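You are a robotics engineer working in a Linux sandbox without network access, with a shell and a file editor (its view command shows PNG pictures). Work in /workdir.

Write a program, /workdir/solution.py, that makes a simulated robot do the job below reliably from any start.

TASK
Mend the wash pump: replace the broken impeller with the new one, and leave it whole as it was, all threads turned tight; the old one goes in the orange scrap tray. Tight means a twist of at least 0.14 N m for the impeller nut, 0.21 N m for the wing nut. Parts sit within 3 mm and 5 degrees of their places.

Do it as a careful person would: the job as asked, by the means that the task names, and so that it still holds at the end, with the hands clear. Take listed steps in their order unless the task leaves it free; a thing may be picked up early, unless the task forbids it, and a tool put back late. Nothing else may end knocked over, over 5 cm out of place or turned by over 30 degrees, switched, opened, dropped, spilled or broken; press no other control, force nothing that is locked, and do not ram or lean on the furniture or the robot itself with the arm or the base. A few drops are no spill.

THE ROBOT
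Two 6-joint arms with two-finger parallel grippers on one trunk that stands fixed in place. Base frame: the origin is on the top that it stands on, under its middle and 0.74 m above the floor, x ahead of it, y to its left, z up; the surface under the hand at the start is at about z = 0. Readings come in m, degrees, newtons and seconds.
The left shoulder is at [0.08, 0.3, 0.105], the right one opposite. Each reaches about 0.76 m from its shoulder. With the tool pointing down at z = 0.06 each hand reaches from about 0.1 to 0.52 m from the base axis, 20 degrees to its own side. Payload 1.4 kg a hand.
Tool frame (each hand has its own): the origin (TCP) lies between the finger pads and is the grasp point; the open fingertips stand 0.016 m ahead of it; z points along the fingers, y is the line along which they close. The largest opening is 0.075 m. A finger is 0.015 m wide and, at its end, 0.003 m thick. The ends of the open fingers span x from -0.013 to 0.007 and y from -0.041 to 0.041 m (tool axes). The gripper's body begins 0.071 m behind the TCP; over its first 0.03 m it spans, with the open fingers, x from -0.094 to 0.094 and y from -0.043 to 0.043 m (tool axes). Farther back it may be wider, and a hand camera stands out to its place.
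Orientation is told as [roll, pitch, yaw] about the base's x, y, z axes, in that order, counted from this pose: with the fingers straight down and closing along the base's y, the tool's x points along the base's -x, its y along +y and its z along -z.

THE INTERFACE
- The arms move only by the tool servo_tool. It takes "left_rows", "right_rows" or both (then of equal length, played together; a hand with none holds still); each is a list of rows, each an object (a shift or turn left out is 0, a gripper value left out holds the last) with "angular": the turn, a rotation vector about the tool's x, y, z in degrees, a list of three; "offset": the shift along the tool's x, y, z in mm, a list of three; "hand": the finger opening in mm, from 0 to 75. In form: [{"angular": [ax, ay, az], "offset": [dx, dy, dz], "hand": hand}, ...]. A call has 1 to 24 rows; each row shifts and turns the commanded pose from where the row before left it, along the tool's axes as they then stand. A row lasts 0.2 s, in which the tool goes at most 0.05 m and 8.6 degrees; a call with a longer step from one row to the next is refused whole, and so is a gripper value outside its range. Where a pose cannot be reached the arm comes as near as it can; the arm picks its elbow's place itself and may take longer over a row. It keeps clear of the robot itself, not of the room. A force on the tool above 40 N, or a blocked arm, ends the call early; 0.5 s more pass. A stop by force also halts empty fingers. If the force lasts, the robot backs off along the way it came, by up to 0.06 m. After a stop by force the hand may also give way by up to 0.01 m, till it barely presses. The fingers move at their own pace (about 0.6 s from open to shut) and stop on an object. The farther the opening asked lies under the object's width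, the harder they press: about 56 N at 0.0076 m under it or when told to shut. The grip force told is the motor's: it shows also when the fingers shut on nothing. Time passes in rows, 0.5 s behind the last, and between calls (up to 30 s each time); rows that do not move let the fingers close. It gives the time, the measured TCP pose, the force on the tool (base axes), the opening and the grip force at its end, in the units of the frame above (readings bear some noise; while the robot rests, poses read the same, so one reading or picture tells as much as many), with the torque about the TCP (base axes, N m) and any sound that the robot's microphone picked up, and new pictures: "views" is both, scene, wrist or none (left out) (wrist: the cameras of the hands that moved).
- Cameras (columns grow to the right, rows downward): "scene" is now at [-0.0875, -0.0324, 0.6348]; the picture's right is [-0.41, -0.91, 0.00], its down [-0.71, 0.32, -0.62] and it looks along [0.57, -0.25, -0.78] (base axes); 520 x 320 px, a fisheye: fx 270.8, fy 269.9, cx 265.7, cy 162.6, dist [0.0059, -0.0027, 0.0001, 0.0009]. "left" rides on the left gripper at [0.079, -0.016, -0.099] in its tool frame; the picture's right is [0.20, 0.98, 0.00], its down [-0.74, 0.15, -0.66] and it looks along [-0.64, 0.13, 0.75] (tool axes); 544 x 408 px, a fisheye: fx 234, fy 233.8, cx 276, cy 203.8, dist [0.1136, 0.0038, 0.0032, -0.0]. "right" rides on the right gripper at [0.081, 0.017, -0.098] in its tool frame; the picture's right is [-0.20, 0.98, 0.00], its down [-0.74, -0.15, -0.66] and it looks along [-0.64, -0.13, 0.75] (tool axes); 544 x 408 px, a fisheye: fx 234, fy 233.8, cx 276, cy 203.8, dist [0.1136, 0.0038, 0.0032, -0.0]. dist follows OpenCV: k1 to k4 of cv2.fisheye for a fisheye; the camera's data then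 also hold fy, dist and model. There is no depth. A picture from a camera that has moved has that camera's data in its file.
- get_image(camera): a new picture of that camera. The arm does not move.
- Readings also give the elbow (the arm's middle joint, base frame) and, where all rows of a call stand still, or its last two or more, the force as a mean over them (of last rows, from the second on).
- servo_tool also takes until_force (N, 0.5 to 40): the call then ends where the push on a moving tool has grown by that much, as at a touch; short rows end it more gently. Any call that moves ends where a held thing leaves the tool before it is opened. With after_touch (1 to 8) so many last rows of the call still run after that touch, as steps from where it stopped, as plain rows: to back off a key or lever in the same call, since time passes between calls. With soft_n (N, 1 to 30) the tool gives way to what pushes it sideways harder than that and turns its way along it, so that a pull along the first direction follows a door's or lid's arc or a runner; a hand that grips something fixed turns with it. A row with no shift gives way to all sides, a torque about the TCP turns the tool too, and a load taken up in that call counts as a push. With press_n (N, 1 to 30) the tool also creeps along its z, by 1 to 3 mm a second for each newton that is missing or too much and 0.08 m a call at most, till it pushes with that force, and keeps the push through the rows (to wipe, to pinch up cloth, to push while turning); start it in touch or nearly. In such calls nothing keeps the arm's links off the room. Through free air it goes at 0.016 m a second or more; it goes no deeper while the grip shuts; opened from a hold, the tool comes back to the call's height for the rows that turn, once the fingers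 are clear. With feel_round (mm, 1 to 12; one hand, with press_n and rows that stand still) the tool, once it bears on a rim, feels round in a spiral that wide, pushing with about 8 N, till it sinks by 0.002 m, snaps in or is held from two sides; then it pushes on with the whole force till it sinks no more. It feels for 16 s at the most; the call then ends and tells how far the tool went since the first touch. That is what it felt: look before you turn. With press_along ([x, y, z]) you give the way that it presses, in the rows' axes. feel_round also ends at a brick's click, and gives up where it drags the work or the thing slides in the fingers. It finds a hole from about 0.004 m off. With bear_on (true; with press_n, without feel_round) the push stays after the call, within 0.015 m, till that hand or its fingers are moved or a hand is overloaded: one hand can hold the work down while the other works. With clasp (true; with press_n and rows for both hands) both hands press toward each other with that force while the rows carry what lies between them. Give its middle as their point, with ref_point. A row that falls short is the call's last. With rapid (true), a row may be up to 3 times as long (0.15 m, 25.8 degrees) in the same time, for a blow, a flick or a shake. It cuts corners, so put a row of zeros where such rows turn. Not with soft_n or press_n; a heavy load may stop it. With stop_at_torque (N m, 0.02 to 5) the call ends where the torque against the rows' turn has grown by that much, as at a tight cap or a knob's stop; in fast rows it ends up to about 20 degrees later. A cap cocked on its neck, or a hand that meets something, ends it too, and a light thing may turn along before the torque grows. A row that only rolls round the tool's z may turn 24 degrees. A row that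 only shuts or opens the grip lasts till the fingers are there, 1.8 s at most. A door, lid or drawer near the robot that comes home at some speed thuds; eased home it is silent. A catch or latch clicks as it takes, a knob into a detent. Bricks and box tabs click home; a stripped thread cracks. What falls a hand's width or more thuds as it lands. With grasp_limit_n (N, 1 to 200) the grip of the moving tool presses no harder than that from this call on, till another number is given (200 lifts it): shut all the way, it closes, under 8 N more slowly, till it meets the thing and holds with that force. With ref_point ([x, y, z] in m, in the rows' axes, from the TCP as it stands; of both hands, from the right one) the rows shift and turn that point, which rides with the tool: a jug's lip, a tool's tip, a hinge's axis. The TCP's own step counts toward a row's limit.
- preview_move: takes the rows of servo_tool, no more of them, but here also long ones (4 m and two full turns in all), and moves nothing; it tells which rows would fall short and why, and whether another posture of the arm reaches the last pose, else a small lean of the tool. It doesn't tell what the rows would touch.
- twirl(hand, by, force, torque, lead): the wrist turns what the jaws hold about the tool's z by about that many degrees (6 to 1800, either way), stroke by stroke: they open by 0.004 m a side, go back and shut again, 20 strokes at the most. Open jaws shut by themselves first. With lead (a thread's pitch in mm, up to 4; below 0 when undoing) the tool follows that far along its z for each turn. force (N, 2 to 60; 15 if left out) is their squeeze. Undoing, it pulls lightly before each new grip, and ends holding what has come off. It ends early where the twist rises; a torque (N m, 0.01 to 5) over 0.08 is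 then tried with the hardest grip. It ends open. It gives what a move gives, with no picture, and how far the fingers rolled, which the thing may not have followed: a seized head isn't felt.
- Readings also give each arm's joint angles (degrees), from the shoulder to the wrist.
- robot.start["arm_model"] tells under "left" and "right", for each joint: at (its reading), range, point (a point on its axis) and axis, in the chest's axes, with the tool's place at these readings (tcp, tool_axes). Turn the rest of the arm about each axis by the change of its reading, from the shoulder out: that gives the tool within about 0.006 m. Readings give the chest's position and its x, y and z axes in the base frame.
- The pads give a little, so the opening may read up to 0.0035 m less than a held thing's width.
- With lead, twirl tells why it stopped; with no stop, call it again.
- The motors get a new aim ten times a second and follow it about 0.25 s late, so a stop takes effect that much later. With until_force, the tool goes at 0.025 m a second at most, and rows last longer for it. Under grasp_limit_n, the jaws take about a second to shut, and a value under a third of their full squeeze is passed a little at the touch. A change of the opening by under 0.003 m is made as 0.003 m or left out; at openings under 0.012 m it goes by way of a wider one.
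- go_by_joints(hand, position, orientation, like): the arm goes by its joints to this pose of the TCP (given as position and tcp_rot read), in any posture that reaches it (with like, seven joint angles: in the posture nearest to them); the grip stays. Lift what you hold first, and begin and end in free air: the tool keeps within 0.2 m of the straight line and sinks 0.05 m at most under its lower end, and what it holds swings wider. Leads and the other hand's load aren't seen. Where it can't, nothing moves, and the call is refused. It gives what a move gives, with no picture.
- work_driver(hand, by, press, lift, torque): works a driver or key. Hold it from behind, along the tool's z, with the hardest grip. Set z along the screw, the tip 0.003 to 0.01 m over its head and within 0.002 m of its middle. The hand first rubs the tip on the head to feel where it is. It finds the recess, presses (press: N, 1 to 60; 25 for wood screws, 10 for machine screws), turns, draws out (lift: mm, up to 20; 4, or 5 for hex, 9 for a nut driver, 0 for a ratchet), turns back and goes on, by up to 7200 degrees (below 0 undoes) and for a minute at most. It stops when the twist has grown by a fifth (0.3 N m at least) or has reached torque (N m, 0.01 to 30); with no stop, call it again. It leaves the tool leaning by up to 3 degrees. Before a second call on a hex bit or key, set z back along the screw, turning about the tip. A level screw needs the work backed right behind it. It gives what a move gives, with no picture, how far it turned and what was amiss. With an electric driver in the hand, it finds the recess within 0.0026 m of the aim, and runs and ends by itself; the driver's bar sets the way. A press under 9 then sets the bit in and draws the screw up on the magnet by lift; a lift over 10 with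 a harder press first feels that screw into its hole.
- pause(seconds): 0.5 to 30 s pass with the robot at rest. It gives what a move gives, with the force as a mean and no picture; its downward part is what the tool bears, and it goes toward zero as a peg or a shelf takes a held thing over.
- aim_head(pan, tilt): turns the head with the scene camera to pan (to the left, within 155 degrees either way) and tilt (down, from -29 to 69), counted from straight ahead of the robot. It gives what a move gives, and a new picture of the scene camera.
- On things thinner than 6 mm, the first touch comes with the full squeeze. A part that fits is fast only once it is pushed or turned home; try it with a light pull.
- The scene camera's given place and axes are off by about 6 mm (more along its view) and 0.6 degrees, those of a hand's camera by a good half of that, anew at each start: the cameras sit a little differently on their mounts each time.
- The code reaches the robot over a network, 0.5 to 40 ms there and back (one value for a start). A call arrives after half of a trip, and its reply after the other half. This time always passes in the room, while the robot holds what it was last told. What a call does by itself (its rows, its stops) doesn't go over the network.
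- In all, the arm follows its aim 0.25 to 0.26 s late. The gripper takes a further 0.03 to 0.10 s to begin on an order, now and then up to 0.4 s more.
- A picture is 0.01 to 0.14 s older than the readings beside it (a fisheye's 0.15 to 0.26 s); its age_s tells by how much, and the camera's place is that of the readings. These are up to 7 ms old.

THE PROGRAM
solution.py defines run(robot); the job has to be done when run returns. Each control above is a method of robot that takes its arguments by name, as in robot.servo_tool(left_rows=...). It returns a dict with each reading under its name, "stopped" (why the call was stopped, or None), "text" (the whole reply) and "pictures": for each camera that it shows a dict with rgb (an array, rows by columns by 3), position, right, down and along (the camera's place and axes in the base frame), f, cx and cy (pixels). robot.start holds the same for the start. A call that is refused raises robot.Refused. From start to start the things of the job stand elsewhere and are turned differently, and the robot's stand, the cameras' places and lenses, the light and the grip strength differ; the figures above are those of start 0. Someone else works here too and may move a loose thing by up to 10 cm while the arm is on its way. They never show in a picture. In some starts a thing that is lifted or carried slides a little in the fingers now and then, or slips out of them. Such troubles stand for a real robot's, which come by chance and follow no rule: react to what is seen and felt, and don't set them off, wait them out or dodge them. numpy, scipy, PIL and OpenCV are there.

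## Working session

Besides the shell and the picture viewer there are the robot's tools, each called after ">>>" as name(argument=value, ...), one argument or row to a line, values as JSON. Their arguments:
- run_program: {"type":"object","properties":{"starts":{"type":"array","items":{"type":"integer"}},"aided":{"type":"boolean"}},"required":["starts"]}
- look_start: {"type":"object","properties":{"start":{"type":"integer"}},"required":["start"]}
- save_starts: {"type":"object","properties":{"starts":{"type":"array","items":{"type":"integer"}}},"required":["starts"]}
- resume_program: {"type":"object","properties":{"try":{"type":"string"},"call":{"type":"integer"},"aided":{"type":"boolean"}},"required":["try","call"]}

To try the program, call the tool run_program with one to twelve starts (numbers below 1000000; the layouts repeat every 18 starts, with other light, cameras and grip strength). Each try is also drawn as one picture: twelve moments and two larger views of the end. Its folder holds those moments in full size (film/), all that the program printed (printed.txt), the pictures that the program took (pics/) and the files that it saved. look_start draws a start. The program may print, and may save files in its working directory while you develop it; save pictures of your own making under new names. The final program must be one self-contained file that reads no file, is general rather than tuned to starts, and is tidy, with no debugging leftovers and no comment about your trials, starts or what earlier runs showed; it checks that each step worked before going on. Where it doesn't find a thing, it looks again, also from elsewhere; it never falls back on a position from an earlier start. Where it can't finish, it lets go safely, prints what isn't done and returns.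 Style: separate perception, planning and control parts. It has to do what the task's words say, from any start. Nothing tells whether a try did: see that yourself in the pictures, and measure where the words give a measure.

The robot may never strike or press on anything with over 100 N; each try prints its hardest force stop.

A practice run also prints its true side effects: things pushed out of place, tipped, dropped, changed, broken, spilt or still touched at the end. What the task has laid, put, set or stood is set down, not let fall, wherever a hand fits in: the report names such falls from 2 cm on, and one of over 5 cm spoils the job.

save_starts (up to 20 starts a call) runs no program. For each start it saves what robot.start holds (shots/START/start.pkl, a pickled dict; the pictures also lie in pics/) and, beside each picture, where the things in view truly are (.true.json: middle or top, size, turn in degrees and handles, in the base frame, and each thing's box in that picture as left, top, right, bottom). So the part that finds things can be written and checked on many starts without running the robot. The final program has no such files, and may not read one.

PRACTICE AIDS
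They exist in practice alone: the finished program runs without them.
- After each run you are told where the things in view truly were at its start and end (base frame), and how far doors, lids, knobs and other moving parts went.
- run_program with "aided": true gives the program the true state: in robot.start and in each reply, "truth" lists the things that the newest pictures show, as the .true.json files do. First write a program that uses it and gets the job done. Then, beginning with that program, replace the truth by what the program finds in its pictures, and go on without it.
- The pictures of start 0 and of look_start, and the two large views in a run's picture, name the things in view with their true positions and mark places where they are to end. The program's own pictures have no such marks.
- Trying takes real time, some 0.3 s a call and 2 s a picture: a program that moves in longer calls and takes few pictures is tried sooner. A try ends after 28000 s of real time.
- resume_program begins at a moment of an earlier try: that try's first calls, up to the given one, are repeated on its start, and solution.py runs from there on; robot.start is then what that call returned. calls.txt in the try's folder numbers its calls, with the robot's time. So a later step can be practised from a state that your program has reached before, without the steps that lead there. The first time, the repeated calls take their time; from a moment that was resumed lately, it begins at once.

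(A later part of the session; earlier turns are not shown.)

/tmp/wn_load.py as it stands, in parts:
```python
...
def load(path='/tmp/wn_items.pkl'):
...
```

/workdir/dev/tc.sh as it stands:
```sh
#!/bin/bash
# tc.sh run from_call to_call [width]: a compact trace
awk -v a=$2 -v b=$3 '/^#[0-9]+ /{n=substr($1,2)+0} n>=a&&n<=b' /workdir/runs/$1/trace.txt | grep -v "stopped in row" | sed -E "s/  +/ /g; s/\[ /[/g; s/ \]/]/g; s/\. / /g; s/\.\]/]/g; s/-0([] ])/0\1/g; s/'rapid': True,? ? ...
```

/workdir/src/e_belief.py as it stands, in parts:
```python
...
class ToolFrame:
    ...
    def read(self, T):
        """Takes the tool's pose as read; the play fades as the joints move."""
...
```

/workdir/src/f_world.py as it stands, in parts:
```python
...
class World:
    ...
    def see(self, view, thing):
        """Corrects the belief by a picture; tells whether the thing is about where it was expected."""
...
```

```bash
cd /workdir; for r in runs/01[47]_*; do echo "$r: $(awk '/====== step (10|13|14|15) /{p=1;last=""} p&&/offseat.*inhand/{last=$0} p&&/rapid/{if(last!=""){match(last,/offseat \[[^]]*\]/); a=substr(last,RSTART+8,RLENGTH-8); n=split(last,b,"offseat"); printf "%s/%s ", a, b[n]}; p=0}' $r/trace.txt | sed -E 's/  +/ /g; s/\[ /[/g; s/ \]/]/g; s/\. / /g; s/\.\]/]/g')"; done; cat dev/crops.py
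```

```text
runs/014_start20: [-0.69 0.64 5.21]/ [0 0 6] [0.42 -0.08 5.28]/ [0.41 0.15 6] [-0.26 -0.76 6.39]/ [0.41 0.85 6] [0.68 0.08 5.03]/ [0 0 6] 
runs/014_start21: [-0.59 0.56 5.63]/ [0 0 6] [0.53 -0.06 6.06]/ [-0.59 0.15 6] [-0.05 -0.33 5.97]/ [0.41 0.85 6] [0.23 0.41 5.71]/ [0 0 6] 
runs/014_start22: 
runs/014_start25: [-0.48 0.38 5.88]/ [0 0 6] [-0.37 0.29 4.47]/ [0.41 0.15 6] [0.18 -0.25 5.74]/ [0.41 -0.15 6] [0.23 -0.02 5.52]/ [-0.01 1.05 6] 
runs/014_start31: [-0.16 0.5 5.93]/ [0 0 6] 
runs/014_start32: 
runs/014_start34: [0.59 0.36 5.74]/ [0 0 6] [-0.14 0.04 5.84]/ [-0.59 0.15 6] [0.01 -0.13 6.2]/ [-0.44 -0.75 6] [-0.04 -0.48 5.88]/ [0.01 0.05 6] 
runs/014_start36: [-0.25 0.68 5.55]/ [0 0 6] [-0.17 0.39 5.23]/ [-0.59 0.15 6] [0.29 0.28 5.82]/ [0.41 -0.15 6] [0.09 0.26 5.49]/ [0 1 6] 
runs/017_start37: [-0.41 0.4 6.08]/ [0 0 6] [-0.81 0.28 7.86]/ [1.41 -0.85 9] [-0.07 0.36 7.81]/ [-0.59 -0.15 8] [-0.42 0.87 5.26]/ [0 0 6] 
runs/017_start40: [-0.6 0.43 6.82]/ [0 0 6] [-0.1 0.44 5.26]/ [0.41 0.15 6] [-0.06 -0.27 7.3]/ [0.41 -0.15 6] [0.61 -0.24 5.51]/ [0 0 6] 
runs/017_start41: [0.86 0.5 5.28]/ [0 0 6] [0.43 -0.27 5.78]/ [-0.59 0.15 6] [0.23 -0.59 5.45]/ [-0.59 -0.15 6] [0.45 0.13 5.01]/ [0 0 6] 
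runs/017_start42: [-1.3 1.38 4.89]/ [0 0 6] [0.8 -0.41 6.37]/ [-0.59 0.15 6] [-0.09 -0.36 6.32]/ [-0.59 -0.15 6] [0.16 -0.52 5.86]/ [0 0 6] 
runs/017_start49: [-0.36 0.83 5.25]/ [0 0 6] [0.91 -0.22 5.84]/ [-0.59 0.15 6] [-0.07 -0.11 5.78]/ [0.41 -0.15 6] [0.23 0.68 4.96]/ [0 0 6] 
runs/017_start50: [0.04 0.48 7.65]/ [-1 0 9] 
"""crops.py attr kindname half scale cols run:call ... -> v/crops.png"""
import os; os.environ['OMP_NUM_THREADS']='1'
import sys,re; sys.path.insert(0,'/workdir/dev'); from tools import *
G=env(); globals().update(G); ims=[]; attr,half,S,cols=sys.argv[1],*map(int,sys.argv[2:5])
for a in sys.argv[5:]:
    run,n=a.split(':'); n=int(n); run=run.replace('s','_start')
    job,h,v=at_look(G,run,n); w=job.world; c=eval('w.'+attr)
    T,C=w.belief.expect(c,v.camera); F=Fitter(v,w.looks(c),w.screen(v,c),T,C+c.mishap); fit=F.best()
    ims.append(crop(v,carry(fit.T,(0,0,c.kind.height/2)),half,S,None if os.environ.get('PLAIN') else carry(fit.T,F.visible(fit.T)[:,:3]),f"{a[4:]} {fit.support:.2f}"))
tile(ims,cols,'/workdir/v/crops.png')
```

```bash
cd /workdir; dev/tc.sh 017_start50 0 345 150 | grep -E "^#[0-9]+ l (1[0-9]|2[0-9]|3[0-9])r|!" | grep -v "\[1[0-9]\.[0-9]\]\|\[0.0\]" | sed -E 's/ F\[.*//' | head -60; python3 - <<'EOF'
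import pickle
f=open('/workdir/runs/017_start50/log.pkl','rb')
out=[]
while True:
    try: e=pickle.load(f)
    except EOFError: break
    if e['name']=='go_by_joints' or e['r'].get('stopped'): out.append((e['n'],e['name'],e['kw'].get('hand') or [k[0] for k in e['kw'] if 'rows' in k],e['r'].get('stopped')))
for o in out: print(o)
EOF
```

```text
#1 l 17r p[208.9 512.7 184.7] yaw 55.0 lean 5.0 lag[-0.4 -0.4 0.3]
#4 l 11r [45.0] p[300.9 299.2 179.8] yaw 0.1 lean 3.5 lag[-1.6 0.8 0.2]
#11 l 14r [75.0] p[251.1 13.1 189.1] yaw -55.9 lean 9.9 lag[0.3 0.9 0.8]
#13 l 13r [75.0] p[258.7 4.4 175.2] yaw -135.7 lean 3.7 lag[-0.7 1.2 -0.2]
#15 l 13r [75.0] p[250.3 21.4 166.5] yaw -55.8 lean 3.5 lag[0.1 0.1 -1.5]
#17 l 13r [75.0] p[256.9 13.1 175] yaw 24.3 lean 3.2 lag[1 0 0.2]
#19 l 10r [75.0] p[239.5 38.1 183.8] yaw -25.6 lean 5.6 lag[-0.2 -0.1 1.1]
#21 l 21r p[208.3 511.7 184.5] yaw 54.9 lean 4.1 lag[0.7 0.6 0.2]
#40 l 24r [42.0] p[320.9 7.1 168.8] yaw -70.9 lean 8.8 lag[0.6 -0.1 -2.6]
#47 l 11r [42.0] p[324.5 2.7 130] yaw -138.3 lean 4.0 lag[-1 0.3 0.2]
#51 l 10r [42.0] p[322.3 3.4 129.3] yaw -138.3 lean 3.8 lag[0.9 -0.7 1.4] trim[0 0 0.1 0 0 0]
#53 l 10r [42.0] p[322.7 3 130.5] yaw -138.1 lean 3.9 lag[0.4 -0.3 0.7] trim[0 0 0.7 0 0 0]
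#55 l 10r [42.0] p[323.3 2.8 132.6] yaw -138.4 lean 3.9 lag[-0.2 -0.1 -0.9] trim[0 0 1 0 0 0]
#57 l 11r [42.0] p[322.4 2.7 132.2] yaw -138.4 lean 3.8 lag[0.7 0 0] trim[0 0 0.6 0 0 0]
#61 l 10r [42.0] p[321.9 1.7 134.2] yaw -138.3 lean 3.9 lag[0.8 0.6 -1.4] trim[0 0 0.6 0 0 0]
#63 l 10r [42.0] p[321.4 1.8 133.7] yaw -138.3 lean 3.9 lag[1.3 0.5 -0.5] trim[0 0 0 0 0 0]
#65 l 10r [42.0] p[321.6 2.6 133.4] yaw -138.3 lean 3.9 lag[1.1 -0.3 0.3] trim[0 0 -0.1 0 0 0]
#67 l 11r [42.0] p[321.3 1.9 134.6] yaw -138.2 lean 3.8 lag[1.4 0.4 -0.4] trim[0 0 0 0 0 0]
#71 l 10r [42.0] p[320.9 1.9 133.6] yaw -138.3 lean 3.9 lag[1.5 0.2 1.1] trim[0 0 -0.1 0 0 0]
#73 l 10r [42.0] p[319.7 2.4 135] yaw -138.5 lean 3.7 lag[2.7 -0.3 0.2] trim[0 0 0.3 0 0 0]
#75 l 10r [42.0] p[320.1 1.2 135] yaw -138.2 lean 3.9 lag[2.4 0.9 0.7] trim[0 0 0.4 0 0 0]
#81 l 16r p[377.6 154.2 65.1] yaw -24.1 lean 3.9 lag[2.9 0.4 -1.4]
#90 l 14r [42.0] p[224.2 47.1 166.2] yaw -71.4 lean 0.9 lag[3.1 3.1 -0.2]
#99 l 11r [42.0] p[226.1 49.2 128.7] yaw -145.9 lean 0.2 lag[2.3 0.9 1.1] trim[0 0 -1.4 0 0 0]
#103 l 10r [42.0] p[225.6 49.2 130.3] yaw -145.8 lean 0.3 lag[2.2 0.9 0] trim[0 0 -1 0 0 0]
#105 l 10r [42.0] p[224.9 49.5 130.6] yaw -145.7 lean 0.2 lag[3 0.6 0.3] trim[0 0 -1 0 0 0]
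#107 l 10r [42.0] p[225.9 49.3 131.2] yaw -145.8 lean 0.2 lag[1.9 0.8 0.2] trim[0 0 -0.9 0 0 0]
#109 l 11r [42.0] p[225.1 49.1 131.5] yaw -145.8 lean 0.4 lag[2.8 1 0.4] trim[0 0 -0.8 0 0 0]
#113 l 10r [42.0] p[225.3 49.9 132.2] yaw -145.9 lean 0.4 lag[2.4 0.2 0.2] trim[0 0 -0.7 0 0 0]
#115 l 10r [42.0] p[225.2 49.5 132.8] yaw -145.8 lean 0.0 lag[2.5 0.6 0] trim[0 0 -0.6 0 0 0]
#117 l 10r [42.0] p[226 49.4 133.5] yaw -145.9 lean 0.3 lag[1.7 0.7 -0.1] trim[0 0 -0.6 0 0 0]
#119 l 11r [42.0] p[226.4 50.1 134.1] yaw -145.8 lean 0.2 lag[1.3 0 -0.2] trim[0 0 -0.6 0 0 0]
#123 l 10r [42.0] p[226 49.5 134.5] yaw -145.9 lean 0.2 lag[1.7 0.6 -0.1] trim[0 0 -0.7 0 0 0]
#125 l 10r [42.0] p[225.8 49 136] yaw -145.9 lean 0.1 lag[1.9 1.1 -1.1] trim[0 0 -0.8 0 0 0]
#127 l 10r [42.0] p[225.5 49.9 135.6] yaw -145.8 lean 0.2 lag[2.2 0.2 -0.2] trim[0 0 -1.2 0 0 0]
#133 l 16r p[381 228.3 68.3] yaw -12.3 lean 0.7 lag[1.1 1.1 -3.6]
#143 l 21r p[209.7 512 185.5] yaw 55.2 lean 3.9 lag[-1.1 0.4 -0.5]
#203 l 23r [70.0] p[265.3 1.1 173.5] yaw -55.7 lean 8.1 lag[-2.4 0.1 -2.7]
#209 l 16r {UF: 15} p[263.5 -0.4 183.4] yaw -56.0 lean 8.5 lag[-0.4 1.3 -1.4] trim[-1.7 0.6 0 -0.2 -0.1 -0.1]
#212 l 13r p[245.8 169.8 102.9] yaw -55.5 lean 7.6 lag[-1.3 0.9 -1.3]
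#221 l 22r p[209.8 510.8 187.2] yaw 54.7 lean 4.2 lag[-1.2 1.7 -2]
#252 l 11r [44.0] p[265.5 -0.8 111] yaw -145.2 lean 0.4 lag[-1.7 1 -0.3] trim[0 0 0.3 0 0 0]
#256 l 10r [44.0] p[264.8 -1.1 112.5] yaw -145.1 lean 0.4 lag[-1.3 1.3 -1.4] trim[0 0 0.2 0 0 0]
#258 l 10r [44.0] p[265 -1.3 112.4] yaw -145.6 lean 0.3 lag[-1.5 1.5 -0.8] trim[0 0 -0.4 0 0 0]
#260 l 10r [44.0] p[265.2 -1.1 112.6] yaw -145.5 lean 0.2 lag[-1.7 1.3 -0.5] trim[0 0 -0.7 0 0 0]
#262 l 11r [44.0] p[265.5 -0.3 113.4] yaw -145.4 lean 0.2 lag[-2.1 0.5 -0.8] trim[0 0 -0.9 0 0 0]
#266 l 10r [44.0] p[265.3 -0.7 113.7] yaw -145.3 lean 0.3 lag[-1.7 1 -0.6] trim[0 0 -1.2 0 0 0]
#268 l 10r [44.0] p[265.9 -1.8 114.9] yaw -145.3 lean 0.3 lag[-2.3 2.1 -1.3] trim[0 0 -1.4 0 0 0]
#270 l 10r [44.0] p[265.7 -1.9 115] yaw -145.3 lean 0.3 lag[-2.1 2.2 -0.9] trim[0 0 -1.9 0 0 0]
#272 l 11r [44.0] p[265.6 -1.6 115.7] yaw -145.5 lean 0.3 lag[-2 1.9 -1.1] trim[0 0 -2.3 0 0 0]
#276 l 10r [44.0] p[265.2 -2.1 115.7] yaw -145.1 lean 0.2 lag[-1.9 2.3 -0.6] trim[0 0 -2.7 0 0 0]
#278 l 10r [44.0] p[264.8 -2.6 116.4] yaw -145.3 lean 0.2 lag[-1.5 2.8 -0.8] trim[0 0 -2.9 0 0 0]
#280 l 10r [44.0] p[265.6 -1.6 116.2] yaw -145.4 lean 0.2 lag[-2.3 1.8 -0.1] trim[0 0 -3.3 0 0 0]
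#286 l 18r p[382.5 288.3 66.3] yaw -1.5 lean 0.1 lag[-2.6 1.8 -4.1]
#296 l 19r p[210 509.9 190.4] yaw 55.3 lean 4.0 lag[-1.4 2.8 -5.3]
#341 l 19r [44.0] p[384.2 286.4 63.7] yaw -1.9 lean 0.2 lag[-1.8 2.2 -5.2]
(138, 'servo_tool', ['l'], "stopped in row 3 (left hand): the force on the tool changed by as much as was asked; the commanded pose now lies on the row's line, as far along as the tool got")
(142, 'go_by_joints', 'left', None)
(196, 'servo_tool', ['r'], "stopped in row 3 (right hand): the force on the tool changed by as much as was asked; the commanded pose now lies on the row's line, as far along as the tool got")
(200, 'go_by_joints', 'right', None)
(310, 'servo_tool', ['r'], "stopped in row 4 (right hand): the force on the tool changed by as much as was asked; the commanded pose now lies on the row's line, as far along as the tool got")
(314, 'go_by_joints', 'right', None)
(411, 'servo_tool', ['l'], "stopped in row 6 (left hand): the force on the tool changed by as much as was asked; the commanded pose now lies on the row's line, as far along as the tool got")
(414, 'go_by_joints', 'left', None)
```

```bash
cd /workdir; grep -n "====== step 1[345]" runs/017_start37/trace.txt | cut -c1-80; n=$(grep "====== step 13" runs/017_start37/trace.txt | sed -E 's/.*call ([0-9]+).*/\1/'); dev/tc.sh 017_start37 $((n+11)) $((n+32)) 260;  n=$(grep "====== step 14" runs/017_start37/trace.txt | sed -E 's/.*call ([0-9]+).*/\1/'); dev/tc.sh 017_start37 $((n+17)) $((n+28)) 260
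```

```text
678:====== step 13 fit the wing nut at call 461 t 880 cpu 50
791:====== step 14 fit the wing nut at call 532 t 1022 cpu 55
918:====== step 15 fit the wing nut at call 611 t 1176 cpu 61

#474 r 33r p[229.4 -49.1 152.2] yaw -214.2 lean 0.3 lag[-0.7 0.8 -0.3] F[0.6 0.6 0.6] T[-0.02 -0.01 -0.02] o 12.9 g 48
 see@475 motor ok 0.72 n327 d[-0.5 0 -0.6 0 0.1 0.1] /0.72 at [263.1 0.4 8.1] yaw -0.0 tilt 0.2 | true [260 -1 8] yaw -90.0 tilt 0
 see@475 wing nut ok 0.56 n49 d[-0.1 0 0.2 -0.1 -0.1 0.1] /0.59 col 0.92 at [229 -50.4 133.9] yaw -13.4 tilt 0.5 offseat [0.23 -2.01 23.55] inhand [0.2 -0.1 14.9] | true [228 -53 136] yaw 165.0 tilt 0 offseat [2.41 -2.85 26]
#476 r 3r p[230 -49.3 147.4] yaw -214.2 lean 0.3 lag[-1.3 0.8 0.4] F[1 2.2 0.7] T[-0.05 -0.04 -0.02] o 12.9 g 48
 see@477 motor ok 0.72 n314 d[0.6 0 0 0 0 0] /0.72 at [263.3 0.4 8.1] yaw 0.0 tilt 0.2 | true [260 -1 8] yaw -90.0 tilt 0
 see@477 wing nut ok 0.52 n49 d[0 0 0.1 0.1 0.1 0] /0.53 col 0.85 at [229.5 -50.6 128.8] yaw -13.4 tilt 0.5 offseat [0.47 -2.17 18.44] inhand [0.2 -0.1 14.9] | true [228 -53 130] yaw 165.0 tilt 0 offseat [2.41 -2.85 20]
#478 r 4r p[229.5 -47.4 145.3] yaw -213.8 lean 0.7 lag[-0.5 -1.1 -0.6] trim[-0.6 1.7 0 0.3 0.2 0.3] F[-0.7 -0.8 0] T[-0.02 -0.04 -0.02] o 12.9 g 48
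#479 r 3r p[229.1 -47.5 143.6] yaw -213.8 lean 0.7 lag[-0.1 -1 -0.4] trim[-1 0.8 0 0.3 0 0.3] F[0.4 0.9 1] T[-0.03 -0.03 -0.02] o 12.9 g 48
#480 r 3r p[228.5 -48.5 142] yaw -213.7 lean 0.4 lag[0.4 0 -0.1] trim[-1.1 0 0 0.2 -0.2 0.3] F[1.1 1.8 0.5] T[-0.01 0.03 0] o 12.9 g 48
#481 r 6r {UF: 9} p[228 -47.8 137.6] yaw -213.6 lean 0.5 lag[0.9 -0.7 -0.9] trim[-0.8 0 0 0.4 -0.2 0.1] F[0.9 1.1 1.4] T[0 0.03 0.01] o 12.9 g 48
#482 r 6r {UF: 9} p[228.3 -47.2 136.5] yaw -213.4 lean 1.0 lag[0 0 0] F[-0.4 -1.7 -1.2] T[0.01 0.02 0] o 12.9 g 48
#483 r 2r p[228.3 -47.2 136.5] yaw -213.4 lean 1.0 lag[0 0 0] F[-0.9 -1.4 -0.8] T[0.01 0.02 0] o 12.9 g 48
 see@484 motor ok 0.73 n298 d[0.2 -0.1 -0.3 0 0 -0.1] /0.73 col 0.95 at [263.4 0.4 8.1] yaw -0.0 tilt 0.2 | true [260 -1 8] yaw -90.0 tilt 0
 see@484 wing nut ok 0.63 n49 d[-0.1 0 0.1 0 -0.1 0] /0.66 col 0.62 at [228.2 -48.2 118.2] yaw -12.6 tilt 0.8 offseat [-0.81 0.28 7.86] inhand [0.1 -0.1 14.9] | true [227 -51 119] yaw 166.0 tilt 1 offseat [1.41 -0.85 9]
#485 r 17r {ST: 0.09} p[229.5 -48.9 131.9] yaw -33.0 lean 0.8 lag[-0.2 0.6 0.8] F[1.2 0.9 0.8] T[0.04 0.01 0.05] o 12.9 g 48 twist -90.1 unwound 5.498 | true [226 -50 115] yaw -13.0 tilt 0 offseat [0.41 0.15 5]
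#486 r 10r [42.0] p[229.2 -49.1 134.8] yaw -214.4 lean 0.6 lag[-0.2 0.6 0.5] F[-0.2 -2.1 -1.3] T[0.01 0.01 0] o 41.8 g 0
#487 r 18r [10.4]{ST: 0.09} p[228.2 -48 134] yaw -33.2 lean 0.7 lag[0.8 -0.4 -0.2] trim[0 0 0.2 0 0 0] F[0.2 2.2 0.1] T[0.03 0.02 0.01] o 13.3 g 35 twist -90.0 unwound 4.998 | true [226 -50 115] yaw 168.0 tilt 0 offseat [0.41 0.15 5]
#488 r 11r [42.0] p[228.5 -48.9 134.6] yaw -214.1 lean 0.5 lag[0.5 0.4 0.2] trim[0 0 0.2 0 0 0] F[0.2 -0.1 0] T[-0.02 0 -0.03] o 42.2 g 0
 see@489 motor ok 0.72 n266 d[-1 0.2 -0.5 0 0.1 0.2] /0.73 col 0.95 at [263.1 0.5 8.1] yaw 0.1 tilt 0.2 | true [260 -1 8] yaw -90.0 tilt 0
#490 r 3r p[229.1 -48.4 134.8] yaw -214.0 lean 0.2 lag[-0.2 0 0] trim[0.4 1.7 0.2 0.4 0 0.2] F[0.2 -0.1 -0.3] T[-0.02 -0.01 0] o 42.2 g 0
#491 r 18r [10.4]{ST: 0.09} p[228.1 -48 133.5] yaw -33.2 lean 0.6 lag[0.3 -0.3 -0.5] trim[0 0 0.2 0 0 0] F[0.9 0.9 3.5] T[0.11 -0.03 0.03] o 13.3 g 35 twist -89.9 unwound 4.499 | true [226 -50 114] yaw -12.0 tilt 0 offseat [0.41 0.15 4]
#492 r 10r [42.0] p[229.9 -49.8 133.8] yaw -214.2 lean 0.5 lag[-1 1.4 0.4] trim[0 0 0.2 0 0 0] F[0.8 1 1] T[0 -0.01 0.02] o 42.2 g 0
#493 r 10r [10.4]{ST: 0.09} p[227.3 -47.5 133.7] yaw -33.0 lean 0.9 lag[1.5 -0.8 0] trim[0 0 0.4 0 0 0] F[-0.9 2.4 1.8] T[-0.04 -0.09 0.06] o 13.3 g 35 twist -90.0 unwound 3.998 | true [226 -50 114] yaw 168.0 tilt 0 offseat [0.41 0.15 4]

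#549 l 3r p[230.3 48.3 146.1] yaw 34.1 lean 0.2 lag[-2.3 0.7 0.8] F[0.1 0.3 0.8] T[-0.02 0.03 0.05] o 12.9 g 47
 see@550 motor ok 0.75 n345 d[0.1 0.3 -0.1 0 0.1 0] /0.75 at [262.6 -0.2 8.1] yaw -0.1 tilt 0.2 | true [260 -1 8] yaw -90.0 tilt 0
 see@550 wing nut ok 0.74 n54 d[0 0 0.2 0 0 0] /0.76 at [231.3 48 128.1] yaw -124.3 tilt 0.1 offseat [2.83 -1.36 18.06] inhand [-0.4 0.1 14.2] | true [228 46 129] yaw 56.0 tilt 0 offseat [2.41 -2.15 19]
#551 l 5r p[228.1 49.7 141.7] yaw 33.9 lean 0.5 lag[0.1 -0.6 2] trim[-2.3 1 0 0 0 -0.3] F[1.8 -1.4 1.1] T[-0.01 0.02 0.01] o 12.9 g 46
#552 l 3r p[228.5 48.8 140.1] yaw 33.9 lean 0.1 lag[-0.3 0.3 2.2] trim[-2.2 0.5 0 -0.4 -0.1 -0.5] F[1.8 -1.5 0.6] T[0.02 -0.03 0.02] o 12.9 g 47
#553 l 3r p[228.8 48.8 138.9] yaw 33.6 lean 0.0 lag[-0.6 0.3 2.1] trim[-2.5 0.7 0 -0.5 0 -0.6] F[1.5 -1 0.6] T[0.03 0.03 0] o 12.9 g 46
#554 l 3r p[227.9 49.4 138.1] yaw 33.6 lean 0.0 lag[0.3 -0.3 2.1] trim[-3 0.9 0 -0.5 0.1 -0.5] F[1.6 -1.7 0.9] T[0 -0.02 0.03] o 12.9 g 47
#555 l 5r {UF: 9} p[227.7 49.3 136.6] yaw 33.6 lean 0.1 lag[0 0 0] F[3.7 -0.1 8.6] T[-0.01 0.03 0.01] o 12.9 g 47
#556 l 2r p[227.8 49.3 136.6] yaw 33.6 lean 0.1 lag[-0.1 0 0] F[0.3 0.8 0.2] T[-0.01 0 -0.01] o 12.9 g 47
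 see@557 motor ok 0.77 n321 d[-0.3 -0.3 0 0.1 0.1 -0.1] /0.77 at [262.7 -0.3 8.1] yaw -0.2 tilt 0.2 | true [260 -1 8] yaw -90.0 tilt 0
 see@557 wing nut ok 0.75 n54 d[0 -0.1 0.2 -0.1 0 0] /0.78 at [228.8 49.2 118.7] yaw -124.8 tilt 0.3 offseat [0.24 -0.02 8.65] inhand [-0.3 0.1 14.1] | true [225 48 119] yaw 55.0 tilt 0 offseat [-0.59 -0.15 9]
#558 l 5r {UF: 8} p[228.8 48.7 145.7] yaw 33.5 lean 0.3 lag[-0.4 0.4 0] F[-1.5 1.3 -1.3] T[-0.01 -0.02 -0.01] o 12.9 g 47
 see@559 motor ok 0.76 n341 d[0.1 -0.1 -0.1 0 0.1 0] /0.76 at [262.8 -0.3 8.1] yaw -0.2 tilt 0.2 | true [260 -1 8] yaw -90.0 tilt 0
 see@559 wing nut ok 0.76 n54 d[0 -0.1 0.1 -0.1 0 0] /0.79 at [229.1 48.2 127.9] yaw -124.8 tilt 0.3 offseat [0.47 -1.03 17.87] inhand [-0.2 0.1 14] | true [226 47 128] yaw 55.0 tilt 0 offseat [0.41 -1.15 18]
#560 l 4r p[228.3 50.2 143.8] yaw 33.6 lean 0.1 lag[0.2 -1.1 -0.2] trim[-0.5 0.9 0 0.1 0.2 0.1] F[0.5 -0.6 0.8] T[-0.01 0.02 0.01] o 12.9 g 46
```

```bash
cd /workdir; cat > /tmp/slides.py <<'EOF'
import re,glob,sys,numpy as np
np.set_printoptions(precision=1,suppress=True,linewidth=200)
def vec(s): return np.array([float(x) for x in s.split()])
for run in sorted(sum([glob.glob('runs/'+p+'_*') for p in sys.argv[1:]],[])):
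    L=open(run+'/trace.txt').read().split('\n'); step=None; out=[]; n=0
    for i,l in enumerate(L):
        m=re.match(r'====== step (\d+)',l)
        if m: step=int(m[1])
        m=re.match(r'\s+see@(\d+) (.*?) (ok|NO) (\S+) n\d+ d\[(.*?)\] / (\S+) n\d+ d\[(.*?)\]',l)
        if m:
            held='inhand' in L[i+1]; a,b=float(m[4]),float(m[6]); d=vec(m[7] if b>a+0.1 else m[5]); n+=held
            if m[3]=='NO' or b>a+0.1 or held and (np.linalg.norm(d[:3])>2 or np.linalg.norm(d[3:5])>3):
                out.append(f"   s{step}@{m[1]} {m[2]} {'HELD' if held else ''} {m[3]} {a}/{b} d{d}")
    print(run[5:],'steps',step,'held looks',n); print('\n'.join(out[:7])) if out else 0
EOF
python3 /tmp/slides.py 012 013 014 017 | sed -E 's/  +/ /g; s/\[ /[/g; s/ \]/]/g; s/\. / /g'
```

```text
012_start18 steps 10 held looks 79
 s2@85 wing nut HELD ok 0.57/0.7 d[1.5 0.6 -0.7 0.9 -4.1 -0.6]
 s7@296 impeller nut ok 0.09/0.67 d[-5.5 -5.8 -0.9 0.6 -1 0.3]
 s8@308 old impeller HELD NO 0.38/0.43 d[0.1 -0 -0 0 0.1 0.]
 s8@314 old impeller NO 0.38/0.4 d[0.5 -0.6 -0.1 0 -0 0.]
 s10@366 impeller nut ok 0.57/0.67 d[-1 -1.4 -0.6 -0.6 -0 0.9]
 s10@382 impeller nut HELD ok 0.5/0.7 d[0.4 0.2 1 1.6 -3.2 -0.]
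 s10@390 impeller nut HELD ok 0.32/0.71 d[0.3 0.2 0.2 1.4 -3.5 -0.1]
012_start19 steps 10 held looks 76
 s4@195 wing nut HELD ok 0.43/0.63 d[0.4 0.1 -0.9 -0.6 -0.1 0.6]
 s7@297 impeller nut ok 0.51/0.67 d[1.3 -1.8 -2.6 1.8 0.4 -0.1]
 s10@342 impeller nut ok 0.57/0.79 d[-2.1 3 3.6 -1.1 -0.8 5.1]
 s10@352 impeller nut HELD ok 0.53/0.65 d[-0.7 0.3 -0.7 0.6 1.7 -0.]
 s10@363 impeller nut HELD ok 0.5/0.73 d[0.5 -0.2 2 -1.7 -4.9 0.]
 s10@371 impeller nut HELD ok 0.38/0.81 d[-0.6 0.3 -0.1 -0.4 -0.6 -0.1]
 s10@383 impeller nut HELD ok 0.62/0.73 d[1.1 -0.3 1.5 -2.1 -5.8 -0.1]
012_start23 steps 10 held looks 44
 s2@82 wing nut HELD ok 0.67/0.79 d[1 0.3 -0.9 1.5 -4.6 0.3]
 s4@189 wing nut HELD ok 0.55/0.67 d[-0.2 -0.2 -0.8 -0.8 1.8 -0.]
 s7@282 impeller nut HELD ok 0.5/0.7 d[1.2 0.9 -1.9 4.2 -5.6 -0.]
 s7@288 impeller nut ok 0.5/0.78 d[-0.5 -2.8 3.4 -1.6 0.7 -1.7]
 s10@349 impeller nut HELD ok 0.49/0.69 d[1.4 1.1 -2.2 5.3 -6.3 -0.]
 s10@360 impeller nut HELD ok 0.53/0.76 d[-1.6 -1.2 2.3 -6 7.2 -0.]
 s10@525 impeller nut HELD ok 0.53/0.9 d[-1.1 1.5 2.2 3.8 2.3 0.]
012_start24 steps 10 held looks 58
 s3@140 wing nut HELD ok 0.64/0.78 d[0.5 0 -0.5 1 -4.6 1.8]
 s7@294 impeller nut HELD ok 0.52/0.75 d[-2 1.3 -2.7 6.3 9 0.]
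 s8@314 old impeller HELD NO 0.41/0.45 d[0.1 -0 0.1 0.1 -0 0.]
 s10@352 impeller nut HELD ok 0.52/0.7 d[-0.5 0.4 -1.1 3.2 5.2 -0.]
 s10@355 impeller nut HELD ok 0.18/0.61 d[-0.3 0.2 -0.1 -1.2 -1.5 0.]
 s10@357 impeller nut HELD ok 0.53/0.86 d[1 -0.5 2.6 -4.2 -6.3 -0.1]
 s10@375 impeller nut HELD ok 0.53/0.65 d[0.4 0.1 -1.2 0.3 -0.5 -0.3]
012_start30 steps 10 held looks 32
 s2@88 wing nut HELD ok 0.5/0.69 d[0.7 0.3 0.6 0.5 -4.1 0.3]
 s2@94 wing nut ok 0.22/0.77 d[2.2 -10.4 -0.3 0.2 0.4 -0.4]
 s4@200 wing nut HELD ok 0.66/0.78 d[0.5 0.1 -1.2 0.6 -2.3 0.1]
 s10@358 impeller nut HELD ok 0.62/0.84 d[-0.4 0.5 -0.7 3.2 3.1 0.]
 s10@361 impeller nut HELD ok 0.53/0.78 d[1.2 -1.1 0.6 -3.8 -3.8 0.]
 s10@363 impeller nut HELD ok 0.6/0.81 d[0 -0.2 1.3 -2.2 -1.4 -0.]
 s10@370 impeller nut HELD ok 0.49/0.84 d[0.1 0 0.2 -1.9 -2.1 0.1]
012_start33 steps 10 held looks 54
 s7@288 impeller nut ok 0.15/0.59 d[0.9 -4.5 0.9 -0.8 1.4 -0.2]
 s10@526 impeller nut HELD ok 0.44/0.86 d[-0.9 2 2.9 5.4 1.9 0.]
 s10@720 impeller nut HELD ok 0.35/0.84 d[0.8 -0.2 1.9 0.1 4.5 0.]
 s10@902 impeller nut HELD ok 0.66/0.9 d[0.1 0.5 1.2 -3.7 1.5 0.]
 s10@1077 impeller nut HELD ok 0.53/0.86 d[0.6 -0.5 2.2 -2.3 -2.4 0.]
 s10@1087 impeller nut HELD ok 0.54/0.82 d[-0.5 0.4 0.7 -0.9 -0.8 -0.]
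 s10@1252 impeller nut HELD ok 0.43/0.89 d[-0.5 -0.4 2.1 -2.5 4 0.1]
013_start18 steps 2 held looks 0
013_start19 steps 2 held looks 0
013_start23 steps 2 held looks 0
014_start20 steps 16 held looks 42
014_start21 steps 16 held looks 42
 s14@541 wing nut NO 0.14/0.16 d[2 -0.5 -1 0 -0.1 -0.1]
014_start22 steps 5 held looks 7
014_start25 steps 16 held looks 44
 s3@137 wing nut HELD ok 0.31/0.78 d[-5.6 -1.8 1.9 -0.5 -1 -3.9]
014_start31 steps 11 held looks 24
 s2@85 wing nut HELD ok 0.58/0.57 d[-1.7 -0.6 1.5 -0.1 -0.6 -2.]
 s4@196 wing nut HELD ok 0.68/0.7 d[-1.6 -0.6 1.5 0.1 -1.1 -3.5]
 s9@327 new impeller NO 0.74/0.74 d[-0.2 0.3 -0.2 0.1 0 -0.]
 s9@335 new impeller HELD NO 0.67/0.72 d[-0.2 0.1 0.1 0.2 0.1 0.]
014_start32 steps 5 held looks 4
 s2@64 motor NO 0.1/0.21 d[16 1.3 -0 -0.1 0.1 -0.3]
 s2@66 motor NO 0.14/0.19 d[0.3 -0.5 0.1 -0 -0 0.]
 s2@68 motor NO 0.1/0.15 d[-0.6 0 0.1 -0 0 -0.1]
 s2@70 motor NO 0.12/0.14 d[-0.4 -0.2 0 -0 0 -0.]
 s3@72 motor NO 0.15/0.22 d[-0.3 -0.3 -0 -0 0 -0.]
 s4@170 wing nut HELD ok 0.6/0.67 d[-1.6 -0.6 1.5 0 -0.4 -2.8]
014_start34 steps 16 held looks 42
 s3@133 wing nut HELD ok 0.75/0.8 d[2.4 0.6 -1.3 0.2 0.5 -3.5]
 s4@186 wing nut HELD ok 0.81/0.82 d[-1.8 -0.7 1.7 0.3 -1 -2.4]
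 s8@300 old impeller HELD ok 0.69/0.71 d[-1.3 0.8 1.4 -0.1 0.8 0.]
014_start36 steps 16 held looks 42
 s2@85 wing nut HELD ok 0.73/0.76 d[-2 -0.8 1.9 0.2 -0.8 -1.8]
 s8@311 scrap tray ok 0.67/0.81 d[-1.6 -1.3 -1 -3 2.2 -0.4]
017_start37 steps 17 held looks 44
 s2@85 wing nut HELD ok 0.61/0.66 d[2.2 1 -2.1 -0.6 -0 -3.]
 s4@197 wing nut HELD ok 0.3/0.57 d[4.8 1.9 -2.9 -0.1 -0.7 -4.2]
 s7@289 impeller nut HELD ok 0.37/0.73 d[-4 2.8 -0.2 -1.2 -1.3 0.3]
 s7@300 impeller nut ok 0.55/0.66 d[-0.5 0.1 3.3 -0.7 0.1 1.5]
 s16@683 scrap tray ok 0.49/0.64 d[1.2 0.7 -1.4 2.2 -2.1 0.5]
017_start40 steps 17 held looks 44
 s6@236 guide ring HELD ok 0.63/0.82 d[1.2 0.4 -0.2 0.8 -2 -0.1]
 s7@286 impeller nut HELD ok 0.78/0.84 d[1.4 -0.9 1.4 -0.5 -0.5 -0.]
 s10@360 impeller nut HELD ok 0.08/0.57 d[-1.2 1.2 -5.8 4.4 5.3 0.2]
 s10@362 impeller nut HELD ok 0.57/0.67 d[0.9 -0.4 -1.8 0.8 0.7 -0.]
 s14@562 wing nut HELD ok 0.53/0.73 d[-1.1 0.4 0.7 1.5 4.1 1.1]
 s16@695 scrap tray ok 0.61/0.85 d[1.9 -3.3 -3 -0.8 -1 0.]
017_start41 steps 17 held looks 42
 s2@82 wing nut HELD ok 0.69/0.8 d[4.1 1.2 0.1 0.7 -1.5 -2.7]
017_start42 steps 17 held looks 42
 s10@369 impeller nut HELD ok 0.56/0.79 d[2.5 -1.9 -1.5 -2.6 -4.5 0.3]
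 s16@684 scrap tray ok 0.71/0.9 d[-2.4 -0.6 0 -0.7 0.4 -0.2]
017_start49 steps 17 held looks 42
 s6@240 guide ring HELD ok 0.83/0.83 d[-2.1 -0.6 0.2 0 0.2 -0.]
 s7@292 impeller nut HELD ok 0.72/0.76 d[-2 1.4 -1.4 -0.7 -1.1 -0.1]
 s8@317 scrap tray ok 0.67/0.82 d[3.2 -2.6 -0.1 -2.3 -5.4 1.1]
 s12@459 housing HELD ok 0.79/0.8 d[1.3 3.3 2.4 0.6 -0.2 0.2]
017_start50 steps 10 held looks 22
 s2@80 wing nut HELD ok 0.77/0.8 d[2 0.3 -1.1 -0.3 0.7 -4.4]
 s3@132 wing nut HELD ok 0.81/0.85 d[2.2 0.6 -1.3 0 0.3 -4.2]
 s10@377 impeller nut NO 0.39/0.48 d[-0.9 -0.5 -2.8 0.2 -0.3 0.]
 s10@379 impeller nut ok 0.34/0.57 d[4.9 -8.2 1.2 0.8 2 0.1]
 s10@381 impeller nut NO 0.35/0.44 d[1.9 0.6 0.5 -0.1 0.5 0.]
 s10@383 impeller nut ok 0.33/0.49 d[5.1 -9.2 -0.2 -1.1 -0.5 -0.]
 s10@385 impeller nut ok 0.39/0.52 d[-0 10.1 0.7 -1.1 0.9 -0.3]
```

```bash
cd /workdir; cat > /tmp/sup.py <<'EOF'
import re,glob,sys,numpy as np,collections
np.set_printoptions(precision=2,suppress=True,linewidth=200)
D=collections.defaultdict(list)
for run in sorted(sum([glob.glob('runs/'+p+'_*') for p in sys.argv[1:]],[])):
    if run.endswith(('014_start32','017_start50')): continue
    L=open(run+'/trace.txt').read().split('\n')
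    for i,l in enumerate(L):
        m=re.match(r'\s+see@(\d+) (.*?) (ok|NO) (\S+) n(\d+) d\[(.*?)\] / (\S+) n\d+ d\[(.*?)\] col (\S+)',l)
        if m:
            where='held' if 'inhand' in L[i+1] else 'pump' if 'offseat' in L[i+1].split('|')[0] else 'free'
            D[m[2],where].append((max(float(m[4]),float(m[7])),float(m[9]),int(m[5])))
for k in sorted(D):
    a=np.array(D[k]); print(k,len(a),'support',np.percentile(a[:,0],[0,5,25,50]),'col',np.percentile(a[:,1],[0,5,25]),'n',np.percentile(a[:,2],[0,50]))
EOF
python3 /tmp/sup.py 014 017
```

```text
('guide ring', 'free') 34 support [0.85 0.86 0.9  0.92] col [1. 1. 1.] n [137. 150.]
('guide ring', 'held') 64 support [0.64 0.69 0.82 0.84] col [0.79 1.   1.  ] n [118. 122.]
('guide ring', 'pump') 10 support [0.82 0.83 0.88 0.9 ] col [1. 1. 1.] n [146. 150.]
('housing', 'free') 31 support [0.78 0.79 0.81 0.83] col [1. 1. 1.] n [205. 266.]
('housing', 'held') 63 support [0.68 0.71 0.74 0.77] col [0.94 0.95 1.  ] n [205. 223.]
('housing', 'pump') 10 support [0.77 0.77 0.78 0.78] col [1. 1. 1.] n [250. 279.]
('impeller nut', 'free') 33 support [0.65 0.66 0.69 0.72] col [1. 1. 1.] n [90. 91.]
('impeller nut', 'held') 66 support [0.57 0.7  0.79 0.84] col [0.83 1.   1.  ] n [44. 48.]
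('impeller nut', 'pump') 11 support [0.61 0.62 0.67 0.7 ] col [1. 1. 1.] n [90. 91.]
('motor', 'free') 860 support [0.58 0.66 0.71 0.74] col [0.5  0.95 1.  ] n [ 89.  274.5]
('new impeller', 'free') 22 support [0.7  0.7  0.73 0.75] col [0.46 0.76 1.  ] n [104. 104.]
('new impeller', 'held') 44 support [0.66 0.67 0.71 0.73] col [0.38 0.53 1.  ] n [81. 91.]
('new impeller', 'pump') 11 support [0.74 0.74 0.78 0.8 ] col [0.67 0.83 1.  ] n [94. 95.]
('old impeller', 'free') 16 support [0.8  0.81 0.84 0.85] col [0.96 0.99 1.  ] n [104. 104.]
('old impeller', 'held') 22 support [0.71 0.75 0.77 0.81] col [0.88 0.96 1.  ] n [89. 90.]
('scrap tray', 'free') 16 support [0.64 0.7  0.76 0.81] col [1. 1. 1.] n [81.  85.5]
('wing nut', 'free') 97 support [0.16 0.65 0.74 0.77] col [0. 1. 1.] n [82. 87.]
('wing nut', 'held') 198 support [0.51 0.6  0.67 0.74] col [0.62 0.92 1.  ] n [44. 53.]
('wing nut', 'pump') 30 support [0.61 0.61 0.7  0.72] col [1. 1. 1.] n [80. 87.]
```

```bash
cd /workdir; PLAIN=1 python3 dev/crops.py cap 45 4 3 017s50:368 017s50:377 017s50:379 017s50:383 017s50:387 017s50:408; cat dev/tools.py
```

```text
import os,sys,pickle,glob,json
def load_src(names=None):
    code=''.join(open(f).read() for f in sorted(glob.glob('/workdir/src/*.py')) if names is None or os.path.basename(f)[0] in names)
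    return code
def draw(view,pts,S=2,col=(0,0,255),im=None,gamma=0.75):
    import cv2,numpy as np
    if im is None: im=cv2.resize((255*(view.rgb[...,::-1]/255)**gamma).astype(np.uint8),None,fx=S,fy=S,interpolation=cv2.INTER_CUBIC)
    for u in view.project(pts):
        if np.abs(u).max()<2000: cv2.circle(im,tuple(int(a) for a in np.round(((u+.5)*S-.5)*16)),12,col,-1,cv2.LINE_AA,4)
    return im
def tile(ims,cols,out):
    import cv2,numpy as np
    h=max(i.shape[0] for i in ims); w=max(i.shape[1] for i in ims); rows=(len(ims)+cols-1)//cols
    M=np.zeros((rows*h,cols*w,3),np.uint8)
    for k,i in enumerate(ims): M[(k//cols)*h:(k//cols)*h+i.shape[0],(k%cols)*w:(k%cols)*w+i.shape[1]]=i
    cv2.imwrite(out,M)
def bundle(G,build,dims,free,items,reaches=(4,3,2,1.5,1.5),verbose=True):
    """items: list of dict(view,T,cov,screen,[arg]); refines dims[free] and poses"""
    import numpy as np
    nudge,carry,inverse,step_of=G['nudge'],G['carry'],G['inverse'],G['step_of']
    d0=dict(dims)
    for it in items: it.setdefault('T0',it['T'])
    for reach in reaches:
        H=np.eye(len(free))*0.02; g=np.array([d0[k]-dims[k] for k in free])*0.02; sup=[]
        cache={}
        def shapes(arg):
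            if repr(arg) not in cache:
                a=() if arg is None else (arg,)
                cache[repr(arg)]=[build(dims,*a)]+[build({**dims,k:dims[k]+0.01},*a) for k in free]
            return cache[repr(arg)]
        for it in items:
            sh=shapes(it.get('arg')); v=it['view']
            F=G['Fitter'](v,sh[0],it.get('screen') or G['Shape'](),it['T0'],it['cov']); fit=F.refine(it['T'],(reach,reach)); it['T']=T=fit.T; it['fit']=fit; it['F']=F; sup.append(fit.support)
            eye=inverse(T)[:3,3]; E=sh[0].edges_from(eye)
            ok=v.shows(carry(T,E[:,:3]),F.screen)&~sh[0].hides(E[:,:3],eye)
            if ok.sum()<8: continue
            px,n=F.lay(E[ok],T); off,cl=F.search(px,n,E[ok][:,6],reach); w=cl/(1+(off/(reach/2.5))**2)**2/.36
            A=np.einsum('nij,ni->nj',F.rates(E[ok],T),n)
            B=np.array([((v.project(carry(T,s.edges_from(eye)[ok][:,:3]))-px)*n).sum(1)/0.01 for s in sh[1:]]).T
            AA=A.T@(A*w[:,None])+F.prior; AB=A.T@(B*w[:,None]); a=A.T@(w*off)-F.prior@step_of(inverse(it['T0'])@T)
            H+=B.T@(B*w[:,None])-AB.T@np.linalg.solve(AA,AB); g+=B.T@(w*off)-AB.T@np.linalg.solve(AA,a)
        s=np.linalg.solve(H,g)
        for k,x in zip(free,s): dims[k]+=float(np.clip(x,-3,3))
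        if verbose: print(round(np.mean(sup),3),{k:round(dims[k],2) for k in free})
    if verbose: print('sd',dict(zip(free,np.sqrt(np.diag(np.linalg.inv(H))).round(2).tolist())))
    return dims

def offline(run,files,upto=10**6,quiet=True,patch=None):
    """replays a try through sources + dev files; returns the globals"""
    import io,contextlib
    G={}; exec(load_src()+''.join(open('/workdir/'+f).read() for f in files),G); G['REPLAY']=(run,upto); G['OFFLINE']=True
    if patch: patch(G)
    class Stub:
        class Refused(Exception): pass
    try:
        with contextlib.redirect_stdout(io.StringIO() if quiet else sys.stdout): G['run'](Stub())
    except AttributeError as e:
        if 'Stub' not in str(e): raise
    return G

def env():
    G={}; exec(load_src()+open('/workdir/dev/spy.py').read(),G)
    G['SPY']=type('S',(),dict(n=0,t=0,true=lambda s,t:'',snap=lambda s,t:None))(); G['JOB']=None
    return G
def read_log(run):
    f=open(f'/workdir/runs/{run}/log.pkl','rb'); out={}
    while True:
        try: e=pickle.load(f)
        except EOFError: return out
        out[e['n']]=e
def picture(run,n,log=None):
    import cv2
    log=log or read_log(run); cam,p=list(log[n]['r']['pictures'].items())[0]
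    ns=[k for k in sorted(log) if log[k]['name'] in ('get_image','aim_head')]
    files=sorted(glob.glob(f'/workdir/runs/{run}/pics/*.png'),key=lambda f:int(os.path.basename(f).split('_')[0]))
    f=files[len(files)-len(ns)+ns.index(n)]; assert cam in f,(f,cam)
    return cam,dict(p,rgb=cv2.imread(f)[...,::-1].copy())
def at_look(G,run,n,log=None):
    """the job and the view at a look"""
    job=G['thaw'](G['load_snap'](run,n,'look'),None); cam,p=picture(run,n,log)
    if cam=='scene': return job,None,G['View'](p,job.lookout.head.camera,G['Shape']())
    h=[h for h in job.arms.hands if h.side==cam][0]
    return job,h,G['View'](p,h.camera,G['Shape']().add(G['gripper_screen'](round(float(h.opening))),G['inverse'](h.camera.T)))
def snaps(run):
    f=open(f'/workdir/runs/{run}/snaps.pkl','rb'); S={}
    while True:
        try: n,t,d=pickle.load(f)
        except EOFError: return S
        if t.startswith('look'): S[n]=d
def crop(v,centre,half,S,pts=None,text='',gamma=0.6,col=(0,0,255)):
    import cv2,numpy as np
    c=np.clip(np.round(v.project(centre)).astype(int),half,v.size-half); x0,y0=c-half
    im=cv2.resize((255*(v.rgb[y0:y0+2*half,x0:x0+2*half,::-1]/255)**gamma).astype(np.uint8),None,fx=S,fy=S,interpolation=cv2.INTER_CUBIC)
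    if pts is not None:
        for u in v.project(pts): cv2.circle(im,tuple(int(a) for a in np.round(((u-[x0,y0]+.5)*S-.5)*16)),20,col,-1,cv2.LINE_AA,4)
    cv2.putText(im,text,(3,14),0,.45,(0,255,255),1); return im
```

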